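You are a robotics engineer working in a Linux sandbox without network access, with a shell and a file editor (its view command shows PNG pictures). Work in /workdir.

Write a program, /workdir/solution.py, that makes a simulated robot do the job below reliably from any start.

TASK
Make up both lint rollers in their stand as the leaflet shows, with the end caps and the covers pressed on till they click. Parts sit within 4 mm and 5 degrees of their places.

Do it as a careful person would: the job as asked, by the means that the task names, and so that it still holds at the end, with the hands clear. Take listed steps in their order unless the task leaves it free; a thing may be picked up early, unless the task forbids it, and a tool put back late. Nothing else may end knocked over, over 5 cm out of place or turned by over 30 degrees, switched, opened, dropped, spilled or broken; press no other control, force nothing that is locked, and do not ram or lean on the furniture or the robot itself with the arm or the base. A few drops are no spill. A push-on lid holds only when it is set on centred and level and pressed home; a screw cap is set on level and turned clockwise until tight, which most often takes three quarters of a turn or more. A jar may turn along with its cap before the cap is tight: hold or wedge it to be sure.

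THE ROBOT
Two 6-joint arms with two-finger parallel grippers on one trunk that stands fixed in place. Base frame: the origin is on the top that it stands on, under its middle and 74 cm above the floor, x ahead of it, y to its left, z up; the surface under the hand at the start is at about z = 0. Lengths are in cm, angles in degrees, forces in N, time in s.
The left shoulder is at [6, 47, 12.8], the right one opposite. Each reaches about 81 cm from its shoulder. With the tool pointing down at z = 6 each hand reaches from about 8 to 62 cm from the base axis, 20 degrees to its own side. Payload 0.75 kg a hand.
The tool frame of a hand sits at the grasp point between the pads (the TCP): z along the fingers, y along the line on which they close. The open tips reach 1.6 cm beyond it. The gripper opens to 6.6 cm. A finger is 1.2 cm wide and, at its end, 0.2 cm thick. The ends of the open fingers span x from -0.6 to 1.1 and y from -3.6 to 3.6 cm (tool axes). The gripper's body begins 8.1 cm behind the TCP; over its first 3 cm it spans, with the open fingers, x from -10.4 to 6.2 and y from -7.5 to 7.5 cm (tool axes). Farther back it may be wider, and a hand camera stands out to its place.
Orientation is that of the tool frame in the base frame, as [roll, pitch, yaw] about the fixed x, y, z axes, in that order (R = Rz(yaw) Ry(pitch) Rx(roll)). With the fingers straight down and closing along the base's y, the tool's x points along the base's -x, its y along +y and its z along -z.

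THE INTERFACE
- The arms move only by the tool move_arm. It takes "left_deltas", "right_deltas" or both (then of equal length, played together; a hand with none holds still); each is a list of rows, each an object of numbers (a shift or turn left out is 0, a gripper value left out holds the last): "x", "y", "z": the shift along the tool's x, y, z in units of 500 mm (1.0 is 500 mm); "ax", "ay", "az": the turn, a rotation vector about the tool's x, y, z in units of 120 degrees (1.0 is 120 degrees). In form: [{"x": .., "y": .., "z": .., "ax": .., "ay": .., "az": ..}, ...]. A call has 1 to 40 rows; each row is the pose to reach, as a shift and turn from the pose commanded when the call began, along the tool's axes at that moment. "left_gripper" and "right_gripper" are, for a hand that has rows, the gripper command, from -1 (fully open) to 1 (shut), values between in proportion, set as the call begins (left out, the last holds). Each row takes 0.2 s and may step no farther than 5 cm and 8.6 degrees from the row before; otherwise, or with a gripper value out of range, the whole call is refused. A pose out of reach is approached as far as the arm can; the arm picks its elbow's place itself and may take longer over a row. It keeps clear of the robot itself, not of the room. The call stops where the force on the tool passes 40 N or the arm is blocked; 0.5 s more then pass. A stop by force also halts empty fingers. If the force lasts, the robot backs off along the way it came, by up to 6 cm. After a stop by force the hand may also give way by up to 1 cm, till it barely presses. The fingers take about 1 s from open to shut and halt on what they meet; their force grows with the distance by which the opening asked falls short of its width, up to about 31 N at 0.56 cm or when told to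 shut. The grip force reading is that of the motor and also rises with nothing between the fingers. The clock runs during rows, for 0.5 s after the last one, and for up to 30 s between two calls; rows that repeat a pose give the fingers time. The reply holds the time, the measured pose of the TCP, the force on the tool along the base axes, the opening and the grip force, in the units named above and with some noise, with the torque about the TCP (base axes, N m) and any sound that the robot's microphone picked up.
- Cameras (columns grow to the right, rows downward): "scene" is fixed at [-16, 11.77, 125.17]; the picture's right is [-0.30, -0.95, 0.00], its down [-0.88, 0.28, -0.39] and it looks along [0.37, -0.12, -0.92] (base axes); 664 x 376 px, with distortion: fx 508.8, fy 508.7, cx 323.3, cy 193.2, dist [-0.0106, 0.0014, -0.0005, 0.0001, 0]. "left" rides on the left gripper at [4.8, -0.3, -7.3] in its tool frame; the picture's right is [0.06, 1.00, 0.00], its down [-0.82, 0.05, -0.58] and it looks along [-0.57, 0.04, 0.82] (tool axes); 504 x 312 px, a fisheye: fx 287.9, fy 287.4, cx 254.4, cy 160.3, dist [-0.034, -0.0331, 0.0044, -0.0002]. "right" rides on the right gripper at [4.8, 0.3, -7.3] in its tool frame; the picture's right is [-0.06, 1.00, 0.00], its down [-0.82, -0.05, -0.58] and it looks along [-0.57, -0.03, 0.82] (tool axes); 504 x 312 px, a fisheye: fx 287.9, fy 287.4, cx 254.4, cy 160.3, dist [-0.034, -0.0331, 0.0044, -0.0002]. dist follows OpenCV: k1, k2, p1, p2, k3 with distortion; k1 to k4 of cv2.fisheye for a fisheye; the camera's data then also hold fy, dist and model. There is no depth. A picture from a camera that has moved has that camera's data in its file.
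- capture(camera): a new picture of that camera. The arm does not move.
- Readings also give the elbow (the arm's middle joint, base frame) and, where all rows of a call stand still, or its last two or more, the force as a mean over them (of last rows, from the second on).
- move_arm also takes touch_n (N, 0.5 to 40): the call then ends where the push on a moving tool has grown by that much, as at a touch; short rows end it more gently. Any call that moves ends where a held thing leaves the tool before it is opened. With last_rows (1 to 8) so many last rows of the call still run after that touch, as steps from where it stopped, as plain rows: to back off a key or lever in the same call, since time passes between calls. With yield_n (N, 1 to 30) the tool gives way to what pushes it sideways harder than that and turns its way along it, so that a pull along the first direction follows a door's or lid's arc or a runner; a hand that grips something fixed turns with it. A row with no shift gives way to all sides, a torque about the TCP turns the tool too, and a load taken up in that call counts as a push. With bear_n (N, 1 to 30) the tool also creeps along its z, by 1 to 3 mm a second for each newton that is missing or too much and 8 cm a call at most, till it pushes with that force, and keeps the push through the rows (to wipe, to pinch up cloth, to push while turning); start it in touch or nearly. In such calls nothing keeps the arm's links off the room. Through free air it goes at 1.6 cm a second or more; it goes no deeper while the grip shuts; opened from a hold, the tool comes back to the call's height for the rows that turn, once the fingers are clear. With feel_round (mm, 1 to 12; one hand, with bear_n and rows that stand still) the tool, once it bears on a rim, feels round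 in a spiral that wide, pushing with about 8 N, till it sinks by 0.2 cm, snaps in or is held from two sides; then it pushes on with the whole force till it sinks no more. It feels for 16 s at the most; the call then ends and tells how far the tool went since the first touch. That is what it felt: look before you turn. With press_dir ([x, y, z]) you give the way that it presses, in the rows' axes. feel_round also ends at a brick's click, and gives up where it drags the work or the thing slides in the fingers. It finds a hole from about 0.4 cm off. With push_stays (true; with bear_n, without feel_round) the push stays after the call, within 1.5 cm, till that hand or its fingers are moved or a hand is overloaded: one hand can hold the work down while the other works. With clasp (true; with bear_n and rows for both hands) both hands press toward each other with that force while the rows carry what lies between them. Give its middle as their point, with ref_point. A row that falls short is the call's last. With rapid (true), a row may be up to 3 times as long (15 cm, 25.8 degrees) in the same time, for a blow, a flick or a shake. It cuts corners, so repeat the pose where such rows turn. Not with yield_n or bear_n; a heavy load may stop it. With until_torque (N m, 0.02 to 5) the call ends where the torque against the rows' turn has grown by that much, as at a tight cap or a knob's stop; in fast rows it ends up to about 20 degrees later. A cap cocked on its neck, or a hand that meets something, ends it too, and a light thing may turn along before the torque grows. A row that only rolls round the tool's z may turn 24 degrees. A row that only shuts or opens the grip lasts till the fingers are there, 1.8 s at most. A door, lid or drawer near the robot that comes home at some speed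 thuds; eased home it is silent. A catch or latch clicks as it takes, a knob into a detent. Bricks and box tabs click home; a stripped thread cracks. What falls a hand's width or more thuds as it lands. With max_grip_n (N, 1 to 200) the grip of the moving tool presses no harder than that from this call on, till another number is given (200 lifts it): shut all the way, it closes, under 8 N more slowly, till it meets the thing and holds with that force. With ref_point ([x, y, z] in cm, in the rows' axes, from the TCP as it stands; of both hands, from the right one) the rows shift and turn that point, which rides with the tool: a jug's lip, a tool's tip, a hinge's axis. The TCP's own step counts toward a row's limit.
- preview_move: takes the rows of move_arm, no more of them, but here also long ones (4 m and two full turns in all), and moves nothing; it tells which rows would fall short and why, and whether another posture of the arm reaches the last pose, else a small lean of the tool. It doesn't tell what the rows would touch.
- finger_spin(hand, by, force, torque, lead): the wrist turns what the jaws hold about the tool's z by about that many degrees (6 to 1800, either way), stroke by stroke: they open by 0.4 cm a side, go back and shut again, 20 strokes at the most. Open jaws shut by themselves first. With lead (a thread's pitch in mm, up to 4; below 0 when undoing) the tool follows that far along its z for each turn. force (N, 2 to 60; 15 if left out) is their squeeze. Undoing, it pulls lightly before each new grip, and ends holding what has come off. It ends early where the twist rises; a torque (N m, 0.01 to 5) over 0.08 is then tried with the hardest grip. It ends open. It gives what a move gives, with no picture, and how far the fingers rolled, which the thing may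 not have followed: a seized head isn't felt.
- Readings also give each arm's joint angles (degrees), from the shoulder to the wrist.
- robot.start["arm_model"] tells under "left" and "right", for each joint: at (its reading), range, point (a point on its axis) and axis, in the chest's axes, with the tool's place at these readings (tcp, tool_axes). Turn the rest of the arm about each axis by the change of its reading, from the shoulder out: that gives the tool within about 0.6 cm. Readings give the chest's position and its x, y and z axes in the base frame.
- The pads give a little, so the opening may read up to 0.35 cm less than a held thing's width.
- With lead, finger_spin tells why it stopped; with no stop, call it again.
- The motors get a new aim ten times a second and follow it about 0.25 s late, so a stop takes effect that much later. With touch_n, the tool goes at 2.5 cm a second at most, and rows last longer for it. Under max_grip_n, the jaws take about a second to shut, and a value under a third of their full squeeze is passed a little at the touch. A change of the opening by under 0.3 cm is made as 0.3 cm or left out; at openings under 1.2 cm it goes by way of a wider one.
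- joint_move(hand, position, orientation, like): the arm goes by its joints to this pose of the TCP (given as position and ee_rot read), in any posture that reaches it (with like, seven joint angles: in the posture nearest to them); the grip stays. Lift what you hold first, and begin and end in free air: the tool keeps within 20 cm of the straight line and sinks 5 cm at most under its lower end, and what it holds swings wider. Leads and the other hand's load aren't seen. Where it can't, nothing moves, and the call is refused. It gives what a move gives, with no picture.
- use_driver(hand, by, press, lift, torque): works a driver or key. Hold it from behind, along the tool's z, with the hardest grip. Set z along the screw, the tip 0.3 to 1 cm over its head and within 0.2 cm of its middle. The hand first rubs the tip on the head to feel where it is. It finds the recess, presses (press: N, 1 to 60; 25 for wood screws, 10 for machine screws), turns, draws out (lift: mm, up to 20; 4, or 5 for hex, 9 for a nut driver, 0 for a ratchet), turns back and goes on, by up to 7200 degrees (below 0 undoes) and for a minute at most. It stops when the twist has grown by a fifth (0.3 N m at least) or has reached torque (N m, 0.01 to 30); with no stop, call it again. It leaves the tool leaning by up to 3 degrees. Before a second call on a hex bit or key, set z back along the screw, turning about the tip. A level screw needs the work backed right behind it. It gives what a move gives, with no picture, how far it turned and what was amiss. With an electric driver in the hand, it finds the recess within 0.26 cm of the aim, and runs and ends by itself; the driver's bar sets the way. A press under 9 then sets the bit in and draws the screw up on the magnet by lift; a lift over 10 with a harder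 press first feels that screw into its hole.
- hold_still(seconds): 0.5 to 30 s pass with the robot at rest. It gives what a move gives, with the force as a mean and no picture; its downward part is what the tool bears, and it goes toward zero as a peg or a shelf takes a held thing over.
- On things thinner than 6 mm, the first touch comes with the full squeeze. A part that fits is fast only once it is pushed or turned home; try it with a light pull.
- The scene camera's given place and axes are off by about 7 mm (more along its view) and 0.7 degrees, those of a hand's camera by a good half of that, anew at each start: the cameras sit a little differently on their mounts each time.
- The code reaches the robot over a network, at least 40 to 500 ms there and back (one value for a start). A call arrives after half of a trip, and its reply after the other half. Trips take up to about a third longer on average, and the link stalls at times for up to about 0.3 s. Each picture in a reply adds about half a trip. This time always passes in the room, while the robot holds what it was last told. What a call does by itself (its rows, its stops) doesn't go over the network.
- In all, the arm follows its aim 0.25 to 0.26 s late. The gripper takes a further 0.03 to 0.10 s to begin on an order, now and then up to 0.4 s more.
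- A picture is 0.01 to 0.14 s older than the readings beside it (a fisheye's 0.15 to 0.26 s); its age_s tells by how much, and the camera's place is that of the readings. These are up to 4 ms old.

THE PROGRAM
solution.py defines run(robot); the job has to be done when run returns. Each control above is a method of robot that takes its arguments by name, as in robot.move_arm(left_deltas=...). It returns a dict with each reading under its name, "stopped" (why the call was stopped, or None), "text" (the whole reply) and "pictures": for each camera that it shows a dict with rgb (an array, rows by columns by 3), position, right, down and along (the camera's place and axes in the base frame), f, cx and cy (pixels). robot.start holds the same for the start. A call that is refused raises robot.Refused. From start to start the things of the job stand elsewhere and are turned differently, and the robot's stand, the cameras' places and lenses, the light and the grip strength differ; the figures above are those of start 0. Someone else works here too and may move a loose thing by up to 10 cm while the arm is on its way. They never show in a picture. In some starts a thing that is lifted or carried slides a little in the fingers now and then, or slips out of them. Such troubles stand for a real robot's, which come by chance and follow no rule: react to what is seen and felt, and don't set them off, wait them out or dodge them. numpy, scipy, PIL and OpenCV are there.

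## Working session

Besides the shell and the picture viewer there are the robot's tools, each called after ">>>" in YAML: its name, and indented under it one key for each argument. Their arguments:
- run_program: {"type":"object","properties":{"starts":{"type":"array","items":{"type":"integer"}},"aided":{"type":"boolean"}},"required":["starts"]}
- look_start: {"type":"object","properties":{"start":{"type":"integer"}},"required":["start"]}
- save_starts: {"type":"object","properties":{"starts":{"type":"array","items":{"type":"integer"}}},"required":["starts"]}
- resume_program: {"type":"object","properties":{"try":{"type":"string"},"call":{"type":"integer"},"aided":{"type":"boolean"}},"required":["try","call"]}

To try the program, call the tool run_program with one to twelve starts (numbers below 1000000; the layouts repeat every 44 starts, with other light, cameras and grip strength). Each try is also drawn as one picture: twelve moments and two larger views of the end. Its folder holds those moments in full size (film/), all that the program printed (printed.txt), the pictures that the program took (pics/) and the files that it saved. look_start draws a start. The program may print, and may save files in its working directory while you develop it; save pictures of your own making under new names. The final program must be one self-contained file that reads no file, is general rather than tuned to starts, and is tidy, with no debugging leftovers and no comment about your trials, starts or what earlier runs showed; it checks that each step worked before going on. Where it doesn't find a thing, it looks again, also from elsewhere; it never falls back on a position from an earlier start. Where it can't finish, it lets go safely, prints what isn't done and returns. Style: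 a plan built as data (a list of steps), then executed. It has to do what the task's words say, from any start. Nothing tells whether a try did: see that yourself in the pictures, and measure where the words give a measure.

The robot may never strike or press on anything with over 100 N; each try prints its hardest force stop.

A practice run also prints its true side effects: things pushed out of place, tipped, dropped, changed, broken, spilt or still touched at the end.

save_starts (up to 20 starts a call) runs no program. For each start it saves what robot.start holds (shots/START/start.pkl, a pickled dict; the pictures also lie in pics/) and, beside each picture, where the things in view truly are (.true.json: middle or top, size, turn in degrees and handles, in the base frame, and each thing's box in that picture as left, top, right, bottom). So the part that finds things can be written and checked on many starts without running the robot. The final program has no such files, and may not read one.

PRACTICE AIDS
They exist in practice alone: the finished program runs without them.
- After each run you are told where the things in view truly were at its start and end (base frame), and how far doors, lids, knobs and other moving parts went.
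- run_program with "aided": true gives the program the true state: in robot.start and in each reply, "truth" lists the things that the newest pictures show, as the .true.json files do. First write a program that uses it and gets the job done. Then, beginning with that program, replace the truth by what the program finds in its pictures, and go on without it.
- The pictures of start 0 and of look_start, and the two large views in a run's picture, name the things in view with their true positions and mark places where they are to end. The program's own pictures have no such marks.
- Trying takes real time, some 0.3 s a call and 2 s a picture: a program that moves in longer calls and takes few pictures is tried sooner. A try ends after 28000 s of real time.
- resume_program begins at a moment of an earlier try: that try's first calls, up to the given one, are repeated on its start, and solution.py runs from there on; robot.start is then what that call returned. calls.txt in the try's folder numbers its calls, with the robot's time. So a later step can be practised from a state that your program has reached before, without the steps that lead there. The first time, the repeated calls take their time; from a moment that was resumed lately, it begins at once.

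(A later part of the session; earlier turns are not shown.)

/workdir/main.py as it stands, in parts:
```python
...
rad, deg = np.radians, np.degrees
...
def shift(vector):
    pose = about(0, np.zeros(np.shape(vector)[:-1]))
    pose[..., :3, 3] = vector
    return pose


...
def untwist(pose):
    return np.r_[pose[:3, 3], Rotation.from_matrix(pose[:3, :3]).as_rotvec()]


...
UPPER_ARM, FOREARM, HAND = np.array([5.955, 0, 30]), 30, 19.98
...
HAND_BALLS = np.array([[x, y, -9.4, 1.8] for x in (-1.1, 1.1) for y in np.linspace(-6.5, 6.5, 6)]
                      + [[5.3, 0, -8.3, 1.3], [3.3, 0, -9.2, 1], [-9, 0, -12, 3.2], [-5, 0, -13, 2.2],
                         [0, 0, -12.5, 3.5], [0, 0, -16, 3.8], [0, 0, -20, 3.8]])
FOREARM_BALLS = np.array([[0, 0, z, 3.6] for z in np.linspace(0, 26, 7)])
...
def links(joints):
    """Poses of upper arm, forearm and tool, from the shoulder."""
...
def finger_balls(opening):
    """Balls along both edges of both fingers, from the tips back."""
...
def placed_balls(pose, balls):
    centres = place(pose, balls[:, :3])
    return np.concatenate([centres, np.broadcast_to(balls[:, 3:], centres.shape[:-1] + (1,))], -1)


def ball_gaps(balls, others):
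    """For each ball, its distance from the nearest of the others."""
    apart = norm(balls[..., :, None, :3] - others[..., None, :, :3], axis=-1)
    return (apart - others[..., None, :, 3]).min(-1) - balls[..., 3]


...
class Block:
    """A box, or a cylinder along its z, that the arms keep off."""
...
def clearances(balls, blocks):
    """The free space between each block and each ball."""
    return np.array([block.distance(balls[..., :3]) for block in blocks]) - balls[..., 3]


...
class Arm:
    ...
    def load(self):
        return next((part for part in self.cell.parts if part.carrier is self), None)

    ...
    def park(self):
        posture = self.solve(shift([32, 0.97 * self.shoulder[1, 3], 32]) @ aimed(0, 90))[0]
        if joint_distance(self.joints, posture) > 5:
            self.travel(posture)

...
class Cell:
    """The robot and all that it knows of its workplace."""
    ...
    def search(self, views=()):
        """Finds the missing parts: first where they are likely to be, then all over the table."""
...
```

```bash
cd /workdir && cat dev.py rep.py ed.py t10.py refit.py ov.py; ls runs | tail -30
```

```text
"""dev harness: logging, checkpoints"""
import sys,pickle,warnings,time,glob,os; sys.path.insert(0,'/workdir'); warnings.simplefilter('ignore')
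import main as M
from main import *
np.set_printoptions(precision=2,suppress=True,linewidth=200)
NAMES={'handle':'roller handle','roll':'sticky roll','cap':'end cap','cover':'roller cover'}
class Proxy:
    def __init__(s,r): s.r=r; s.start=r.start; s.Refused=r.Refused; s.n=0; s.truth={}; s.t=0; s.note(r.start)
    def note(s,rep):
        for t in rep.get('truth') or []: s.truth[t['name']]=dict(t,n=s.n)
        s.t=rep.get('t',s.t); s.last=rep
    def __getattr__(s,k):
        def f(**a):
            s.n+=1
            try: rep=getattr(s.r,k)(**a)
            except s.Refused as e: print('  #%d refused'%s.n,k,str(e)[:150],a.get('hand'),np.array(a.get('like',0)),'from',[deg(x.joints) for x in C.arms]); s.n-=1; raise
            s.note(rep)
            extra=[l for l in rep['text'].splitlines() if k!='capture' and not l.startswith(('t:','left_','right_','chest','left joints','right joints','stops so far'))]
            if extra: print('  #%d'%s.n,k,'TEXT',extra)
            return rep
        return f
P=None; C=None; VERBOSE=1
class Tee:
    def __init__(s): s.f=open("log.txt","w"); s.o=sys.stdout
    def write(s,t):
        s.f.write(t); s.f.flush(); s.b=getattr(s,"b","")+t
        while "\n" in s.b:
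            l,s.b=s.b.split("\n",1)
            if l.startswith(("LEFT","Could","Not done")): s.o.write(l[:260]+"\n")
    def flush(s): s.o.flush()
def tname(p): return p.name.split()[0]+' '+NAMES[p.kind]
def terr(p):
    t=P.truth.get(tname(p)); s=P.truth.get('lint roller stand')
    if not t or not s or p.pose is None: return ''
    rel=place(inv(C.stand.pose),p.middle)+np.array(s['centre'])*[1,1,0]
    return 'true %s tilt %s (#%d) err %s'%(t['centre'],t.get('tilt'),t['n'],rel-t['centre'])
def draw(v,things,k=2):
    im=cv2.resize(np.clip(v.rgb*1.3,0,255).astype(np.uint8)[...,::-1],None,fx=k,fy=k,interpolation=cv2.INTER_CUBIC)
    def dot(u,col): cv2.circle(im,(int((u[0]+.5)*k),int((u[1]+.5)*k)),1,col,-1)
    for t in things:
        for s in t.shapes:
            for u in v.project(place(t.pose_in(v),v.outline(t,s)[0])): dot(u,(0,255,255))
        for m in v.match(t,3):
            for u,e in zip(v.project(place(t.pose_in(v),m.points)),m.errors()): dot(u,(0,255,0) if abs(e)<1.2 else (0,0,255))
    return im
def state(c):
    return dict(arms=[{k:getattr(a,k) for k in('errors','colour_cast','aim','drag','mount','joints','reading','opening')} for a in c.arms],board=c.board.pose,stand=c.stand.pose,cradles=c.cradles,
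        parts=[dict({k:getattr(p,k) for k in('pose','fitted','clicked','upright','last_seen','taken_from')},carrier=p.carrier and getattr(p.carrier,'side','base')) for p in c.parts],n=P.n if P else 0,random=c.random.bit_generator.state)
def restore(c,s):
    for a,d in zip(c.arms,s['arms']): a.__dict__.update(d)
    c.board.pose,c.stand.pose,c.cradles=s['board'],s['stand'],s['cradles']; c.random.bit_generator.state=s['random']
    for i,(p,d) in enumerate(zip(c.parts,s['parts'])):
        if isinstance(d,tuple): d=dict(pose=d[0],carrier=d[1],fitted=d[2],last_seen=d[3],clicked=s['clicked'][i]); old=True
        else: old=False
        p.__dict__.update(d); p.carrier={None:None,'left':c.arms[0],'right':c.arms[1],'base':p.base}[p.carrier]
        if old and p.fitted: p.hand_to(p.base)
def vdump(v): return dict(side=v.arm.side,pic=v.picture,states=list(v.states.values()))
def vload(c,d):
    keep=[(a.joints,a.reading,a.opening) for a in c.arms]
    for a,s in zip(c.arms,d['states']): a.joints,a.reading,a.opening=s
    v=View(d['pic'],[a for a in c.arms if a.side==d['side']][0])
    for a,s in zip(c.arms,keep): a.joints,a.reading,a.opening=s
    return v
def checkpoint(tag=''):
    pickle.dump(state(C),open('ck%04d.pkl'%P.n,'wb')); print('== #%d t=%.0f'%(P.n,P.t),tag,flush=True)
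_vi=View.__init__
def vi(s,picture,arm=None): _vi(s,picture,arm); s.picture=picture
View.__init__=vi
def hook():
    _fit=M.fit; _slide=Arm.slide; _id=Cell.identify; _cg=M.choose_grasp
    def fit(doubts,views,doubt,nudge=False):
        if sys._getframe(1).f_code.co_name=='fit_best': return _fit(doubts,views,doubt,nudge)
        pickle.dump(dict(state=state(C),doubts=[(t.name,d) for t,d in doubts.items()],doubt=doubt,views=[vdump(v) for v in views],nudge=nudge,truth=P.truth),open('fit%04d.pkl'%P.n,'wb'))
        before=[t.world for t in doubts]; r=_fit(doubts,views,doubt,nudge)
        for t,b,q in zip(doubts,before,r):
            m=shift(getattr(t,'length',0)/2*Z); g=gap(b@m,t.world@m)
            print('  #%d fit %s %.2f moved %.2f cm %.1f deg'%(P.n,t.name,q,norm(g[:3]),deg(norm(g[3:]))),*((terr(t),'mis',np.array(t.misplacement()) if t.base.pose is not None and nudge else '') if isinstance(t,Part) else ()))
        cv2.imwrite('fit%04d.jpg'%P.n,np.hstack([draw(v,doubts) for v in views])); return r
    _fb=M.fit_best
    def fit_best(part,guesses,views,*a):
        b=part.pose; _fb(part,guesses,views,*a)
        if b is not None and part.pose is not None:
            pads=shift(TIP-KINDS[part.kind].beyond*Z); g=untwist(inv(pads)@part.pose@inv(b)@pads); print('  #%d inhand %s shift'%(P.n,part.name),g[:3],'turn',deg(g[3:]))
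    M.fit_best=fit_best
    _cv=M.covered
    def covered(c,cover,views):
        r=_cv(c,cover,views); roll=[p for p in c.parts if (p.kind,p.colour)==('roll',cover.colour)][0]
        t=likeness('clear '+cover.colour,np.hstack([v.samples(place(roll.world,np.outer(np.linspace(.2,.7,8),roll.length*Z))) for v in views[:-1]]))
        print('  #%d covered'%P.n,r,'tint %.2f of %d'%((t>.2).mean(),len(t)),'top off',place(inv(c.stand.pose@shift(cover.base.offset))@cover.world,cover.length*Z)[:2],terr(cover)); return r
    M.covered=covered
    def slide(s,goal,*a,**k):
        g0=gap(s.tool,goal); _slide(s,goal,*a,**k); g=gap(s.tool,goal)
        if VERBOSE: print('  #%d slide'%P.n,sys._getframe(1).f_code.co_name,g0[:3],'left',g[:3],'%.1f deg'%deg(norm(g[3:])),'F',s.force,'w',s.opening)
    def identify(s,views,low,high):
        miss=s.missing(); t=time.time(); pickle.dump(dict(state=state(C),views=[vdump(v) for v in views],low=low,high=high,truth=P.truth),open('id%04d.pkl'%P.n,'wb')); _id(s,views,low,high)
        print('  #%d identify %d views %.0f s'%(P.n,len(views),time.time()-t))
        for p in miss:
            if p.pose is None: print('    ',p.name,'MISSING')
            else: print('    ',p.name,p.middle,'axis',p.pose[:3,2],terr(p))
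    def cg(c,p):
        t=time.time(); r=_cg(c,p); a,h=r.arm,r.hold; print('  grasp',a.side,'h %.1f pitch %.0f'%(h[2,3],-deg(np.arcsin(h[2,2]))),'cam','under' if h[2,0]<0 else 'over','tool z',(p.world@h)[:3,2],'open',r.opening,'%.1f s'%(time.time()-t)); return r
    M.fit=fit; Arm.slide=slide; Cell.identify=identify; M.choose_grasp=cg
def begin(robot,resume=None):
    global P,C
    P=Proxy(robot); hook(); sys.stdout=Tee()
    if resume:
        d,n=resume; d=glob.glob('/workdir/runs/'+d)[0]; P.start=pickle.load(open(d+'/start.pkl','rb')); P.note(P.start); C=Cell(P); restore(C,pickle.load(open(d+'/ck%04d.pkl'%n,'rb'))); P.n=n
    else: C=Cell(P)
    pickle.dump(P.start,open('start.pkl','wb'))
    return C,{p.name:p for p in C.parts}
def whole(robot,resume=None,upto=None):
    c,N=begin(robot,resume); plan=M.make_plan(c)[:upto]
    if resume: plan[0].finished=True
    for st in plan:
        def act(cell,part,f=st.action,st=st):
            checkpoint('begin '+st.text); f(cell,part)
        st.action=act
    try: M.execute(c,plan)
    finally: checkpoint('end'); print('LEFT t=%.0f'%P.t,[s.text for s in plan if not s.done],'RETRIES',[(s.text,s.attempts) for s in plan if s.attempts>1])
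import sys,glob,re,numpy as np
def vec(s): return np.array([float(x) for x in s.split()])
for d in sorted(sum([glob.glob('runs/'+a) for a in sys.argv[1:]],[]),key=lambda d:(d[5:8],int(d.split('start')[1]))):
    L=open(d+'/log.txt').read().splitlines(); print('##',d); clicks=[]; seen=set()
    for i,l in enumerate(L):
        if 'heard: snap' in l:
            m=re.search(r'F \[(.*?)\]',L[i+1]); clicks.append((L[i+1].split()[2],vec(m.group(1))[2]) if m else '?')
        elif 'refused' in l or 'TEXT' in l:
            k=re.sub(r'[-\d. ]+','',l)[:90]
            if k not in seen: print(re.sub(' +',' ',l)[:260])
            seen.add(k)
        elif 'inhand' in l:
            a,b=map(vec,re.findall(r'\[(.*?)\]',l))
            if np.abs(a).max()>.7 or np.abs(b).max()>5: print(l)
        elif ' fit ' in l and 'err' in l:
            q=float(l.split(' moved')[0].split()[-1]); e=vec(re.search(r'err \[(.*?)\]',l).group(1)); first=' fit ' not in L[i-1]; own=l.rstrip().endswith('mis')
            if first and (q<.35 or np.abs(e).max()>(.5 if own else .25)): print(l[:170])
        elif 'covered' in l:
            o=vec(re.search(r'top off \[(.*?)\]',l).group(1))
            if 'False' in l or np.hypot(*o)>.25: print(l[:170])
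        elif 'MISSING' in l: print(l)
        elif l.startswith('     ') and 'err' in l and np.abs(vec(re.search(r'err \[(.*?)\]',l).group(1))).max()>.35: print(l[:170])
        elif l.startswith('Could'):
            if l not in seen: print(l[:150])
            seen.add(l)
    print('   clicks',' '.join('%s%.0f'%('' if c[0]=='press_home' else c[0]+':',c[1]) if c!='?' else c for c in clicks))
import os; os.chdir('/workdir')
def _p(f): return f if os.path.exists(f) else 'src/'+f
def sub(f,a,b):
    f=_p(f); s=open(f).read(); assert s.count(a)==1,(f,a,s.count(a)); open(f,'w').write(s.replace(a,b))
def between(f,a,b,new):
    f=_p(f); s=open(f).read(); i=s.index(a); j=s.index(b,i) if b else len(s); open(f,'w').write(s[:i]+new+s[j:])
from fake import *
import main as M
def cell_from_truth(n,sign=1):
    c=Cell(Fake(n)); T=truth(n)
    b=np.array(T['lint roller board']['centre']) if 'lint roller board' in T else np.array(T['large roller handle']['centre'])+[0.2,-26.9,0]
    c.board.pose=shift(b*[1,1,0]); c.stand.pose=c.board.pose@shift(STAND_ON_BOARD)
    for p in c.parts:
        t=T.get(p.name.split()[0]+' '+NAMES[p.kind])
        if t is None: p.pose=shift([0,200,0]); continue
        R=about(2,rad(t['yaw']))@about(0,-rad(t['tilt'])*(sign if p.kind=='cover' else 1))
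        if p.kind=='cap': R=about(1,rad(t['tilt']))
        if p.kind=='roll' and t['tilt']>150: R=np.eye(4)
        p.pose=shift(t['centre'])@R@shift(-p.length/2*Z); p.t=t; c.note_cradles(p)
    return c,T
if __name__=='__main__':
  for n in [int(a) for a in sys.argv[1:]] or range(44):
    for sign in (1,-1):
        c,T=cell_from_truth(n,sign); out=[]
        for kind in KINDS:
            for p in c.parts:
                if p.kind!=kind: continue
                if (sign==1 or kind=='cover') and p.pose[1,3]<100:
                    try:
                        g=choose_grasp(c,p); a,q,h=g.arm,g.posture,g.hold; at=p.pose@h
                        b=a.balls(a.solve(at)[np.argmin(np.nan_to_num(joint_distance(a.solve(at),q),nan=1e9))],np.vstack([finger_balls(g.opening),HAND_BALLS])); cl=clearances(b,c.blocks(p)).min()
                        if cl<0.22 or g.opening<opening_for(p): print(p.middle-c.board.pose[:3,3],clearances(b,c.blocks(p)).min(1).argmin()); out.append('%s %.2f open %.1f z %s y %s'%(p.name,cl,g.opening,at[:3,2],at[:3,1]))
                    except Trouble as e: out.append('NO '+p.name+str(p.middle-c.board.pose[:3,3]))
                p.pose=p.seat; p.fitted=True
        if out: print(n,sign,out)
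import dev
from dev import *
class Fake:
    Refused=RuntimeError
    def __init__(s,st): s.start=st
def load(d,name):
    d=glob.glob('/workdir/runs/'+d)[0]; D=pickle.load(open(f'{d}/{name}.pkl','rb')); dev.P=Proxy(Fake(pickle.load(open(d+'/start.pkl','rb')))); dev.C=c=Cell(dev.P); restore(c,D['state']); dev.P.truth=D['truth']
    return c,D,[vload(c,v) for v in D['views']],{t.name:t for t in [c.stand]+c.parts}
if __name__=='__main__':
    d=sys.argv[1]; ims=[]
    for n in sys.argv[2:] or sorted(f[-8:-4] for f in glob.glob(f'runs/{d}/fit*.pkl')):
        c,D,V,N=load(d,'fit%04d'%int(n)); doubts={N[k]:x for k,x in D['doubts']}; t=time.time(); r=fit(doubts,V,D['doubt'],D['nudge'])
        for p,q in zip(doubts,r): print(n,p.name,'%.2f'%q,*((terr(p),np.array(p.misplacement()) if D['nudge'] else '') if isinstance(p,Part) else ()))
        ims+=[cv2.resize(draw(v,doubts),None,fx=.62,fy=.62,interpolation=cv2.INTER_AREA) for v in V]
    while len(ims)%3: ims.append(ims[0]*0)
    cv2.imwrite('my/a.png',np.vstack([np.hstack(ims[i:i+3]) for i in range(0,len(ims),3)]))
import sys,cv2,numpy as np,glob
d=glob.glob('runs/'+sys.argv[1])[0]; T=[]
for n in sys.argv[2:]:
    im=cv2.imread(f'{d}/fit{int(n):04d}.jpg')
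    for i in range(im.shape[1]//1008):
        t=cv2.resize(im[:,i*1008:i*1008+1008],None,fx=.62,fy=.62,interpolation=cv2.INTER_AREA); cv2.putText(t,n,(4,16),0,.55,(0,255,255),1); T.append(t)
c=3 if len(T)>4 else 2
while len(T)%c: T.append(T[0]*0)
cv2.imwrite('my/a.png',np.vstack([np.hstack(T[i:i+c]) for i in range(0,len(T),c)]))
009_start11
010_start12
010_start15
010_start18
010_start22
010_start24
010_start35
010_start39
010_start40
010_start43
010_start8
011_start0
011_start3
012_start0
013_start0
014_start0
015_start0
016_start0
017_start0
017_start15
017_start3
018_start15
019_start1
019_start12
019_start2
019_start22
019_start39
019_start4
019_start40
019_start43
```

```bash
cd /workdir && grep -h -n "robot's body\|would meet" runs/*/log.txt | cut -c1-420 | head -40; echo; grep -h "refused" runs/01[89]*/log.txt | cut -c1-330 | head -60
```

```text
87:  #290 move_arm TEXT ["left hand out of reach, approached as far as the arm can: row 8 (row 8: the arm would meet the robot's body; short by 1.7 cm and 5.0 degrees)"]
89:  #292 move_arm TEXT ["left hand out of reach, approached as far as the arm can: row 1 (row 1: the arm would meet the robot's body; short by 1.6 cm and 5.0 degrees)"]
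115:  #312 move_arm TEXT ["right hand out of reach, approached as far as the arm can: row 4 (row 4: the arm would meet the robot's body; short by 0.7 cm and 0.0 degrees)"]
117:  #313 move_arm TEXT ["right hand out of reach, approached as far as the arm can: row 1 (row 1: the arm would meet the robot's body; short by 0.5 cm and 0.0 degrees)"]
119:  #314 move_arm TEXT ["right hand out of reach, approached as far as the arm can: row 1 (row 1: the arm would meet the robot's body; short by 0.5 cm and 0.0 degrees)"]
121:  #315 move_arm TEXT ["right hand out of reach, approached as far as the arm can: row 1 (row 1: the arm would meet the robot's body; short by 0.4 cm and 0.0 degrees)"]
211:  #501 move_arm TEXT ["right hand out of reach, approached as far as the arm can: row 34 (row 34: the arm would meet the robot's body; short by 0.4 cm and 1.0 degrees)"]
116:  #301 move_arm TEXT ["right hand out of reach, approached as far as the arm can: row 2 (row 2: the arm would meet the robot's body; short by 0.5 cm and 0.0 degrees)"]
125:  #312 move_arm TEXT ["right hand out of reach, approached as far as the arm can: row 1 (row 1: the arm would meet the robot's body; short by 0.3 cm and 0.0 degrees)"]
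134:  #323 move_arm TEXT ["right hand out of reach, approached as far as the arm can: row 2 (row 2: the arm would meet the robot's body; short by 0.6 cm and 0.0 degrees)"]
140:  #330 move_arm TEXT ["right hand out of reach, approached as far as the arm can: row 5 (row 5: the arm would meet the robot's body; short by 0.9 cm and 0.0 degrees)"]
146:  #337 move_arm TEXT ["right hand out of reach, approached as far as the arm can: row 3 (row 3: the arm would meet the robot's body; short by 0.6 cm and 0.0 degrees)"]
152:  #344 move_arm TEXT ["right hand out of reach, approached as far as the arm can: row 4 (row 4: the arm would meet the robot's body; short by 0.6 cm and 0.0 degrees)"]
268:  #598 move_arm TEXT ["left hand out of reach, approached as far as the arm can: row 11 (row 11: the arm would meet the robot's body; short by 1.4 cm and 4.0 degrees)"]
273:  #609 move_arm TEXT ["left hand out of reach, approached as far as the arm can: row 18 (row 18: the arm would meet the robot's body; short by 0.7 cm and 2.0 degrees)"]
160:  #391 move_arm TEXT ["left hand out of reach, approached as far as the arm can: row 15 (row 15: the arm would meet the robot's body; short by 0.6 cm and 1.0 degrees)"]

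  #139 refused joint_move it found no way there; nothing moved left [ 56.02 -12.97   0.   114.65  79.8  -14.41  49.16] from [array([-47.9,  -3.1, 108.9, -55.6,  19.5,  18.3]), array([  4.5, -17. ,  89.6,  -1.9, 108.7,   3. ])]
  #200 refused joint_move it found no way there; nothing moved left [ 78.91  23.36   0.    78.91  83.14 -27.78 -52.46] from [array([-54.2,  22.9,  72.6, -58.2,  18.5,  18.3]), array([  4.1, -16.6,  88.8,  -1.7, 108.8,   2.9])]
  #260 refused joint_move it found no way there; nothing moved right [ 67.4   -1.91   0.    90.04 -81.43  32.28  79.61] from [array([ -4.2, -15.4,  88.6,   1.9, 109.6,  -2.6]), array([ 33.1,  -2.6, 116.2, -81.7, -13.5,  61.4])]
  #331 refused joint_move it found no way there; nothing moved left [ 35.97  54.5    0.    45.51  99.75 102.65 123.6 ] from [array([-17.3,  28.6,  54.3, -83.1, 107.6, -66.4]), array([ 81. ,   1.1, 104.8, -83.6,  59.9,  98.4])]
  #383 refused joint_move it found no way there; nothing moved left [ 24.45  22.75   0.   103.16  93.2  102.34  26.6 ] from [array([-14.2,   3.4,  96.1, -45.1, 106.1, -14.4]), array([ 69.5,  30.9,  39.3, -14. ,  89.3,  26.4])]
  #476 refused joint_move it found no way there; nothing moved left [  88.34   -2.79    0.    112.5  -115.64   73.69  -39.42] from [array([-46.1,  -9.2, 100.4,  58.2,  91.9,  18.5]), array([ 49.7,  17.5,  65.3,  21.4,  90.6, 109.7])]
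  #527 refused joint_move it found no way there; nothing moved left [ 100.82  -11.19    0.    127.34 -101.95   85.4   -53.53] from [array([-52.3, -13.2, 107.8,  51.3,  97.9,  25.4]), array([ 65.7,  23.1,  52. , -16.7, 100.4,  60.9])]
  #386 refused joint_move it found no way there; nothing moved right [ 38.21  15.19   0.   117.27 119.41  78.16  53.32] from [array([-46.6,   5.8,  85.6, -39.4,  64. ,  63.6]), array([ 20.7,  -0.7, 103.3,  58.4,  93.2,  29.3])]
  #460 refused joint_move it found no way there; nothing moved right [ 24.28  24.15   0.   121.55 104.4  104.49  -1.26] from [array([-64. ,  30.9,  43.6,  -3.3,  81.3,   6.3]), array([ 13.7,   3.9, 105.3,  51.1, 106.2,   2.4])]
  #534 refused joint_move it found no way there; nothing moved left [ 22.33  19.41   0.   101.12  99.06  96.21  98.43] from [array([-12.7,   1.8,  95.1, -49.2, 102.2, -50.4]), array([ 81.1,  12.8,  94.6,  75.8, -51.9, 115.1])]
  #548 refused joint_move it found no way there; nothing moved left [ 21.72  19.04   0.   105.63  96.64 103.83  13.98] from [array([-12.6,   1.8,  97.5, -47.9, 105.7,  -8.4]), array([ 79.9,  13.6,  93.1,  77.2, -50.4, 113.2])]
  #651 refused joint_move it found no way there; nothing moved left [ 33.5   24.19   0.    97.31 107.19  80.28 116.41] from [array([-18.3,   4. ,  93.5, -53.2,  94.1, -59.2]), array([ 80.9,   0.4, 106.6, -83.2,  58.9, -76. ])]
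  #197 refused joint_move it found no way there; nothing moved right [  50.8   -58.84    0.    121.01  -30.8    69.2  -136.45] from [array([-48. ,  47.2,  47.3, -78.2,  98.6, -84.2]), array([  40.4,  -26.9,  122.7,   17.5,   64.5, -126.3])]
  #242 refused joint_move it found no way there; nothing moved right [ 87.85 -51.09   0.   128.32  92.53 -43.28 -10.58] from [array([ -1. , -16. ,  89. ,  -4.5, 107.3,  -4.3]), array([109.8,   1.2, 142.5,  89.9, -73.2, -37.6])]
  #316 refused joint_move it found no way there; nothing moved left [ 36.73  24.     0.    97.15 107.33  84.77 100.16] from [array([-18.8,   3.9,  92.9, -55.4,  96. , -51.9]), array([ 48.5,  -6.8, 104. ,  56.1,  51.9, -76.3])]
  #380 refused joint_move it found no way there; nothing moved left [ 63.3   23.38   0.    37.75 -19.99  81.42 -19.34] from [array([-53.5,  47.3,  41.7,  -8.3, 100.5, -27.3]), array([  3.6, -17.3,  89.5,  -1.5, 105.4,   2.8])]
  #461 refused joint_move it found no way there; nothing moved left [ 84.45 -55.66   0.   111.19 -17.44  74.7  104.31] from [array([ -51. ,  -23.5,   91.9,  -34. ,   82.9, -129.2]), array([ 64.3,   8.9,  75. ,   3.2,  80.8, -16.5])]
  #146 refused joint_move it found no way there; nothing moved left [ 71.94  -2.14   0.   101.06  66.52 -18.31  56.42] from [array([-66.5,  -7.8,  87.1, -53.9,   5.5,   5.6]), array([  2.9, -16.7,  89.3,   2.1, 108.2,   6.2])]
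  #205 refused joint_move it found no way there; nothing moved left [ 79.03   9.62   0.    87.77  85.34 -25.18  81.13] from [array([-60.6,  14.9,  79.8, -64.8,   7.5, -15.5]), array([  3.3, -16.5,  88.6,   1.7, 108.2,   6.6])]
  #212 refused joint_move it found no way there; nothing moved right [ 33.   -56.23   0.   118.98 -83.99 112.12 -23.48] from [array([ -80.1,   20.8,   93.2,  -86.8,  -43.3, -109.1]), array([ 30.3, -17.6, 105.9, -15.6,  95. , -77.3])]
  #396 refused joint_move it found no way there; nothing moved right [ 32.34  32.61   0.    81.8  101.79  96.97  69.53] from [array([-76.1,  10.4,  76.4,  43.8,  77.6, -71.3]), array([ 17.7,   8.1,  85.8,  51.3, 102.6,  37.7])]
  #571 refused joint_move it found no way there; nothing moved left [ 23.27  23.07   0.    96.4   89.87 108.49   2.15] from [array([-13.2,   3.6,  92.4, -43.1, 110. ,  -3. ]), array([ 80.1,  10.2,  90.2, -96.5,  52.3, 107.2])]
  #598 refused joint_move it found no way there; nothing moved left [ 36.46   3.43   0.   152.3  -51.9   99.06 -55.61] from [array([-69. ,  -4.4, 148.6,  88.8,  87.5,  77.4]), array([  79.7,   14.4,   97.3, -104.5,   53.9,  120.6])]
  #609 refused joint_move it found no way there; nothing moved left [ 50.38  -9.34   0.   137.83  -9.59  85.9  -52.6 ] from [array([-36.5,   4.3, 114.9, -32.1,  93.2,  47.6]), array([ 79.7,  11.1,  88.7, -94.8,  52. , 106. ])]
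  #193 refused joint_move it found no way there; nothing moved left [ 81.58  22.35   0.    82.92  74.17 -26.92 -58.18] from [array([-59.3,  16.2,  67.8, -39.6,   8. ,  20.3]), array([  3. , -16.3,  88.9,  -0.8, 109.7,   2.9])]
  #306 refused joint_move it found no way there; nothing moved right [ 98.29 -58.26   0.   128.27 -98.19  86.46 128.73] from [array([ -5.6, -16.8,  89.6,   2.4, 104.8,   0.6]), array([ 86.8,   2.8, 120.7, -96.9,  57.1, 121.3])]
  #391 refused joint_move it found no way there; nothing moved left [ 53.54 -11.11   0.   150.07  11.64  84.77  68.25] from [array([-42. ,   6.6, 123.5, -54.1,  85.6, -76.9]), array([ 54.7,  22.1,  52.3,  16.8,  90.5, -44.3])]
  #397 refused joint_move it found no way there; nothing moved left [ 33.85  42.29   0.    76.29 101.82 104.07  82.24] from [array([-19.5,  13.1,  83.5, -49.3, 104.4, -40.4]), array([ 54.7,  22.4,  52.4,  16.8,  90.3, -44.3])]
  #562 refused joint_move it found no way there; nothing moved right [ 62.5   12.95   0.    84.21  44.06 -16.2  -66.08] from [array([ -5.4, -17.4,  89.1,   2.4, 105.1,   0.6]), array([ 43. ,  21.4,  70.1,   7.4,  28.8, -60.8])]
  #616 refused joint_move it found no way there; nothing moved right [ 83.83 -72.     0.   132.6   63.33   4.52 -70.95] from [array([ -5.5, -16.7,  89.4,   2.4, 105.3,   0.6]), array([ 87.5, -25.5, 123.9,  70.9, -34.7, -57.6])]
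  #175 refused joint_move it found no way there; nothing moved left [  81.87  -60.95    0.    112.62 -114.74   56.59  -16.32] from [array([-86.3,   2.8, 130.8,  97.8,  55. ,  48.7]), array([  0.1, -16. ,  89.1,   6. , 106.7,   4.8])]
  #246 refused joint_move it found no way there; nothing moved left [ 76.84  -1.62   0.   107.53 -48.3   21.25  53.54] from [array([-72.4,   5.8, 125.2,   9. , -15.5, -15.7]), array([ -0.1, -16.6,  88.7,   6. , 106.8,   5. ])]
  #250 refused joint_move it found no way there; nothing moved right [ 29.26  25.15   0.    96.67 111.85  89.16 103.8 ] from [array([-76.7,  -3.9, 102.1,  72.3,  46.3, -85.2]), array([14.5,  4.4, 92.5, 58.4, 98.1, 54.3])]
  #323 refused joint_move it found no way there; nothing moved left [  81.19   -4.62    0.    127.43 -124.09   68.76  -78.92] from [array([-64.2,  -7.2, 108. ,  73.5,  83.2,  83. ]), array([ 35.8,  11.3,  81.1,  65.1,  81.6, -84.7])]
  #378 refused joint_move it found no way there; nothing moved left [ 22.29  16.06   0.   112.6  100.68  95.49  26.57] from [array([-11.4,   0. , 100.5, -51.7, 101.7, -13.7]), array([  69.8,   29.6,   41.2,  -11.6,   89.3, -138.1])]
  #465 refused joint_move it found no way there; nothing moved right [ 32.73  16.24   0.    66.37 -45.42  38.49  64.95] from [array([ -0.8, -16.6,  89.2,  -3.8, 107.2,  -0.9]), array([  32.3,   28.8,   63.3, -103.8,  -19.2,   32.1])]
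  #656 refused joint_move it found no way there; nothing moved left [ 33.99  14.33   0.   109.5  115.65  71.03 103.13] from [array([-17.2,  -1. ,  99.4, -59.2,  89.3, -51.9]), array([ 79.3,  -0.9, 107.6, -75.9,  57.8, -76.6])]
  #194 refused joint_move it found no way there; nothing moved left [78.79  7.08  0.   72.77 87.06 -6.77 54.15] from [array([-58.8,  11.7,  73.7, -67.9,  30.6,  -5.1]), array([  4.4, -17.2,  89.1,  -2.9, 105.9,   3.9])]
  #568 refused joint_move it found no way there; nothing moved right [ 82.85  10.79   0.    94.04  74.67 -54.98 112.67] from [array([ -0.5, -16.1,  89. ,  -5.8, 108.2,  -4.7]), array([51.9, 22.5, 46. , 39.9,  6.9, 53.7])]
  #570 refused joint_move it found no way there; nothing moved left [ 20.45  19.34   0.   106.85 102.29 104.76   8.12] from [array([-10.4,   1.8,  98. , -53.4, 106.7,  -6.3]), array([ 82.6,  13.1,  94.1,  74.7, -54.5, 112.4])]
  #670 refused joint_move it found no way there; nothing moved left [ 31.92  42.84   0.    59.89 102.01  96.85 126.41] from [array([-16.1,  13.6,  75. , -53.4, 102.6, -65.4]), array([ 82.8,   0.6, 106.2, -84.9,  58.4, -77.7])]
```

View /workdir/start0/pics/000_scene.png

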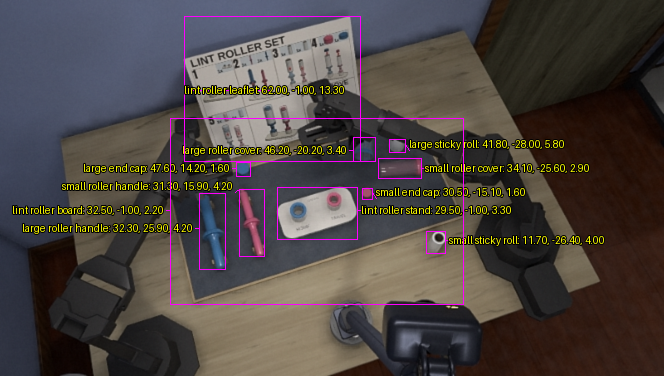

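```bash
cd /workdir && ls runs/019_start22 | head -30; ls runs/019_start22/film; ls runs/019_start22/*.png; tail -20 runs/019_start22/calls.txt | cut -c1-400
```

```text
calls.txt
ck0000.pkl
ck0121.pkl
ck0175.pkl
ck0226.pkl
ck0288.pkl
ck0303.pkl
ck0314.pkl
ck0325.pkl
ck0332.pkl
ck0339.pkl
ck0349.pkl
film
film.png
fit0127.jpg
fit0127.pkl
fit0131.jpg
fit0131.pkl
fit0152.jpg
fit0152.pkl
fit0175.jpg
fit0175.pkl
fit0182.jpg
fit0182.pkl
fit0185.jpg
fit0185.pkl
fit0204.jpg
fit0204.pkl
fit0226.jpg
fit0226.pkl
00_0s.png
01_18s.png
02_40s.png
03_73s.png
04_93s.png
05_118s.png
06_148s.png
07_195s.png
08_243s.png
09_339s.png
10_420s.png
11_492s.png
runs/019_start22/film.png
330 464.6 s move_arm
331 466.7 s move_arm
332 468.4 s hold_still
333 469.5 s move_arm
334 470.7 s joint_move
335 472.0 s hold_still
336 472.2 s capture
337 473.7 s move_arm
338 475.9 s move_arm
339 477.7 s hold_still
340 478.8 s move_arm
341 480.0 s joint_move
342 481.2 s hold_still
343 481.4 s capture
344 483.1 s move_arm
345 485.4 s move_arm
346 487.1 s hold_still
347 488.7 s joint_move
348 490.2 s joint_move
349 491.8 s joint_move
```

```bash
cd /workdir && cp solution.py my/sol_dev.py && cat > solution.py <<'EOF'
import sys; sys.path.insert(0,'/workdir')
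import dev
from dev import *
def run(robot):
    c=Cell(robot); rng=np.random.default_rng(1); out=[]
    c.board.pose=c.stand.pose=shift([28,0,0])
    for a in c.arms: a.park()
    for a in c.arms:
        n=0
        while n<220:
            q=rad(rng.uniform([-110,-40,90,-150,-95,-150],[110,64,165,150,110,150]))
            if a.side=='left': q[0]=-abs(q[0])*0.9+0.2
            else: q[0]=abs(q[0])*0.9-0.2
            path=np.linspace(a.aim,q,41)[1:]
            if path[:,4].min()<rad(15): continue
            tool=links(q)[2]
            if np.hypot(*tool[:2,3])>28 or tool[2,3]<-11: continue
            rows=[untwist(p)/np.repeat([50,rad(120)],3) for p in inv(links(a.aim)[2])@links(path)[2]]
            rows=[dict(zip(("x","y","z","ax","ay","az"),r.tolist())) for r in rows]
            try: rep=robot.preview_move(**{a.side+'_deltas':rows})
            except robot.Refused as e: print('refused',str(e)[:200]); n+=1; continue
            n+=1; out.append((a.side,path,rep['text']))
            if n<4: print(rep['text'][:700])
    pickle.dump(dict(out=out,joints=[a.joints for a in c.arms]),open('probe.pkl','wb'))
EOF
```

```text
(no output)
```

>>> run_program:
  starts: [0]
  aided: true

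```text
start 0: the program ran to its end; ended at 93 s after 442 calls; force stops 0; side effects: none; picture: runs/020_start0/film.png
truly, at the start (base frame, cm): large roller handle middle [32.3, 25.9, 4.2], turned -90.0 degrees; large sticky roll middle [41.8, -28.0, 5.8], turned -64.0 degrees; small roller handle middle [31.3, 15.9, 4.2], turned -90.0 degrees; small sticky roll middle [11.7, -26.4, 4.0], turned 137.0 degrees; large end cap middle [47.6, 14.2, 1.6], turned -178.0 degrees; large roller cover middle [46.2, -20.2, 3.4], turned -165.0 degrees; small end cap middle [30.5, -15.1, 1.6], turned 9.0 degrees; small roller cover middle [34.1, -25.6, 2.9], turned 168.0 degrees; lint roller stand middle [29.5, -1.0, 3.3], turned -90.0 degrees; lint roller board middle [32.5, -1.0, 2.2], turned -90.0 degrees; lint roller leaflet middle [62.0, -1.0, 13.3], turned -90.0 degrees
truly, at the end (base frame, cm): large roller handle middle [32.3, 25.9, 4.2], turned -90.0 degrees; large sticky roll middle [41.8, -28.0, 5.8], turned -64.0 degrees; small roller handle middle [31.3, 15.9, 4.2], turned -90.0 degrees; small sticky roll middle [11.7, -26.4, 4.0], turned 137.0 degrees; large end cap middle [47.6, 14.2, 1.6], turned -178.0 degrees; large roller cover middle [46.2, -20.2, 3.4], turned -165.0 degrees; small end cap middle [30.5, -15.1, 1.6], turned 9.0 degrees; small roller cover middle [34.1, -25.6, 2.9], turned 168.0 degrees
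every row is in reach
every row is in reach
left hand would fall short: row 36, 37, 38, 39, 40 (row 36: the arm would meet the robot's body; short by 0.7 cm and 4.0 degrees; no clear posture reaches the last pose from here)
every row is in reach
right hand would fall short: row 34, 35, 36, 37, 38, 39, 40 (row 34: the arm would meet the robot's body; short by 0.8 cm and 1.0 degrees; no clear posture reaches the last pose from here)
every row is in reach
```

```bash
cd /workdir && cp my/sol_dev.py solution.py && cat > t12.py <<'EOF'
from dev import *
import re,collections
D=pickle.load(open('runs/020_start0/probe.pkl','rb'))
print(collections.Counter(re.sub(r'[\d.,]+ ?','',t)[:110] for _,_,t in D['out']))
free=[];hit=[]
for side,path,t in D['out']:
    m=re.search(r"\(row (\d+): the arm would meet the robot's body",t)
    if m: k=int(m.group(1))-1; hit.append(path[k]); free+=list(path[max(k-6,0):k-1])
    elif 'every row' in t: free+=list(path[-6:])
free=np.array(free);hit=np.array(hit); np.savez('my/self.npz',free=free,hit=hit); print(len(free),len(hit))
on=np.vstack([finger_balls(6.6),HAND_BALLS])
def feats(q):
    up,fo,to=links(q); b=placed_balls(to,on)
    ub=placed_balls(up,np.array([[0,0,z,4.5] for z in np.linspace(0,30,11)])); fb=placed_balls(fo,FOREARM_BALLS)
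    base=Block(shift(-6*Z),(5,5,8),True); plate=Block(shift(-12.8*Z),(9,9,2),True)
    far=norm(on[:,:3]+HAND*Z,axis=1)>10
    return np.c_[ball_gaps(b,ub).min(-1),clearances(b,[base])[0].min(-1),clearances(b,[plate])[0].min(-1),ball_gaps(b[:,far],fb).min(-1),(b[...,2]-b[...,3]).min(-1)+12.8,ball_gaps(b,ub).argmin(-1),clearances(b,[base])[0].argmin(-1)]
F=feats(hit); o=np.argsort(-F[:,:3].min(1))
for i in o[:45]: print(deg(hit[i]).round(),F[i],links(hit[i])[2][:3,3])
print(np.percentile(F[:,:3].min(1),[0,10,50,90,100]),np.percentile(feats(free)[:,:3].min(1),[0,1,10,50,90,100]))
EOF
python3 t12.py
```

```text
Counter({'every row is in reach': 293, "right hand would fall short: row (row : the arm would meet the robot's body; short by cm and degrees; no clear": 67, "left hand would fall short: row (row : the arm would meet the robot's body; short by cm and degrees; no clear ": 58, 'right hand would fall short: row (row : joint at its end (is at the shoulder); short by cm and degrees; anothe': 12, 'left hand would fall short: row (row : joint at its end (is at the shoulder); short by cm and degrees; another': 6, 'left hand would fall short: row (row : joint at its end (is at the shoulder); short by cm and degrees; no clea': 1, "left hand would fall short: row (row : the arm can't take that pose from this posture; short by cm and degrees": 1, 'left hand would fall short: row (row : the arm is stretched; short by cm and degrees; another posture of the a': 1, 'right hand would fall short: row (row : joint at its end (is at the shoulder); short by cm and degrees; no cle': 1})
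2383 125
[ 17.   9. 134. -18.  91. -71.] [ 7.37  6.04  5.99  5.14  2.72 12.    0.  ] [14.45 -2.18 -6.54]
[-15.  -2. 134.   3.  88.  55.] [ 7.13  5.91  6.35  5.43  4.32 11.    3.  ] [14.27 -2.94 -5.35]
[-61.  12. 137. -29.  98. -21.] [ 6.52  5.76  6.38  4.94  1.03 14.   10.  ] [ -2.75 -14.56  -4.11]
[ 19.  17. 133. -24. 101. -23.] [ 6.79  5.67  6.24  4.73 -0.13  6.    0.  ] [14.13 -3.63 -4.63]
[ 49. -14. 139.   2.  88.   4.] [ 6.93  5.66  6.26  5.78  7.65 11.    3.  ] [ 7.38  9.65 -3.6 ]
[  3.  23. 130.  27. 108. -20.] [ 8.35  6.75  5.61  4.29 -0.57  3.    3.  ] [12.31  9.32 -3.86]
[ 22.  23. 126.   7. 101.  45.] [ 7.72  6.09  5.25  4.64 -0.09  3.    3.  ] [11.92  7.34 -7.38]
[  5.   0. 141.  28.  87.  28.] [ 6.13  5.58  5.25  5.68  4.36 23.   23.  ] [11.18 10.3  -5.21]
[-36.   5. 145.  48.  72. 103.] [ 6.06  5.21  5.66  6.05  0.63 46.   46.  ] [20.81  2.26 -8.36]
[ 49.  -2. 139.  18.  98. -54.] [5.93 5.23 5.14 4.69 6.66 2.   3.  ] [ 1.71 11.47 -2.37]
[ 48.  13. 142.  35.  91.  40.] [ 6.33  5.09  5.88  5.37 -0.15 21.   21.  ] [-1.93 15.24 -5.89]
[ -1.   4. 148. -66.  81. -89.] [ 6.03  5.05  5.16  5.85  4.71 46.   46.  ] [ 16.01 -18.37  -3.53]
[ 61.   5. 137.  26. 106. -39.] [6.07 5.05 6.95 4.32 7.54 7.   3.  ] [-2.61 12.57 -0.62]
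[ 11.  14. 130.  16.  96.  24.] [7.88 6.1  4.91 5.07 1.25 3.   3.  ] [12.45  7.95 -6.24]
[ 19. -18. 146. -19.  73.  89.] [ 5.08  4.58  5.31  6.38  3.93 27.   27.  ] [14.87 -1.72 -5.91]
[ 74. -13. 147.  35.  86.  -8.] [ 5.06  4.54  6.27  5.83  6.94 27.   27.  ] [-8.15 13.13 -2.87]
[ 18. -31. 147.  14.  78.  -7.] [ 5.21  4.54  6.11  6.35  7.43 44.   44.  ] [10.11  8.4  -2.91]
[ 54.  -6. 139.   0.  77. 108.] [ 6.83  6.06  4.47  5.57  2.47 21.    1.  ] [ 8.78 11.99 -7.17]
[-55.  19. 142. -51. 100. -89.] [ 6.5   5.23  4.4   3.91  2.19 46.   46.  ] [ -5.41 -18.7   -2.61]
[  8.  11. 135. -18.  88. -61.] [ 7.62  5.56  4.32  5.38  1.59 12.    0.  ] [13.67 -4.19 -7.89]
[  1.  31. 137. -37.  96. -56.] [ 7.97  6.46  4.3   4.83 -3.53 20.   20.  ] [ 10.75 -11.81  -7.84]
[ 49.  23. 134.  23. 104.  31.] [ 5.42  4.25  6.41  4.47 -1.83  3.    1.  ] [ 1.44 12.99 -4.7 ]
[ 36.  15. 131.   0. 106.  44.] [4.81 4.2  4.56 4.24 3.59 3.   3.  ] [ 9.18  6.91 -3.72]
[-79. -13. 147.  29.  74.  35.] [ 4.81  4.15  4.37  6.5   5.06 38.   38.  ] [ 11.45 -10.76  -6.26]
[  9.  33. 125.  13. 101.  56.] [ 8.59  6.12  4.13  4.2  -3.14  3.    1.  ] [12.52  6.42 -9.4 ]
[ 29.  -0. 136.  -1.  90.  63.] [5.38 4.12 4.97 5.21 3.89 7.   3.  ] [11.17  5.8  -5.4 ]
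[ 17.  28. 126.  -0.  98. -67.] [ 8.19  5.92  4.08  4.3  -1.59  2.    2.  ] [13.    3.73 -9.39]
[ -7.   8. 147. -33.  91. -92.] [ 4.85  4.47  4.06  5.18  2.91 24.   24.  ] [  6.32 -11.55  -5.23]
[ 30.  25. 141. -52. 102. -94.] [ 6.42  4.97  3.87  3.65  0.61 46.   46.  ] [18.45 -6.99 -3.31]
[ -5. -29. 161. -54.  48. -11.] [ 4.63  3.86  6.35  8.01  3.   43.   43.  ] [ 15.92 -13.39  -6.53]
[ 20. -17. 161.  75.  60.  52.] [ 7.02  5.41  3.74  7.26  3.99 46.   46.  ] [10.34 21.46 -4.53]
[-67.   3. 138.  -4.  82. -94.] [ 6.5   4.47  3.72  5.78  0.96 16.    0.  ] [  3.87 -12.57  -8.25]
[ 73.  27. 133.  24.  98. -89.] [ 7.71  6.42  3.69  4.22 -1.63 18.    2.  ] [-4.27 12.83 -7.73]
[  48.  -13.  146.  -17.   82. -111.] [ 4.2   3.66  4.21  5.19  3.88 20.   24.  ] [11.33  3.91 -5.49]
[ 20. -15. 159. -55.  55. 133.] [ 4.3   3.58  4.91  5.72  2.48 38.   38.  ] [18.25 -7.54 -8.52]
[ 57. -18. 152. -38.  85.  29.] [ 4.42  3.55  5.8   5.8   6.29 44.   44.  ] [14.88  0.23 -2.9 ]
[  5.   7. 134.  10. 104.  92.] [4.   3.5  4.93 3.37 6.27 1.   1.  ] [10.42  4.43 -2.57]
[-52.  -4. 164.  76.  73. -41.] [ 5.84  4.95  3.39  6.55  3.48 49.   38.  ] [21.83  2.2  -4.89]
[-22.  32. 126. -20. 104.   5.] [ 9.49  6.58  3.36  4.62 -5.41  2.    2.  ] [ 10.2  -11.24  -7.7 ]
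[ -3. -29. 154. -13.  57. -22.] [ 4.87  4.2   3.34  7.52  2.84 43.   26.  ] [14.43 -4.54 -7.81]
[ 64.  21. 130. -13.  92. -48.] [ 8.73  5.99  3.27  5.21 -0.37  6.    0.  ] [10.07 10.39 -9.35]
[ 43.  -5. 140. -20.  98.  11.] [ 4.26  3.16  6.24  5.04  7.79 10.    2.  ] [11.46  1.32 -2.03]
[ 10.  10. 133.  -1. 105.  86.] [3.53 3.02 4.3  3.22 5.62 3.   3.  ] [10.79  1.56 -2.99]
[-20.  23. 143.  44.  87. -18.] [ 8.56  5.95  3.02  5.74 -3.97 27.   27.  ] [14.58  9.32 -8.44]
[-33.  10. 134.   4.  88.   6.] [ 9.11  5.89  3.    5.76  1.77 11.    3.  ] [11.55 -5.92 -8.16]
[-4.37 -1.05  2.1   5.    5.99] [-4.3  -0.1   3.27  9.49 21.65 27.65]
```

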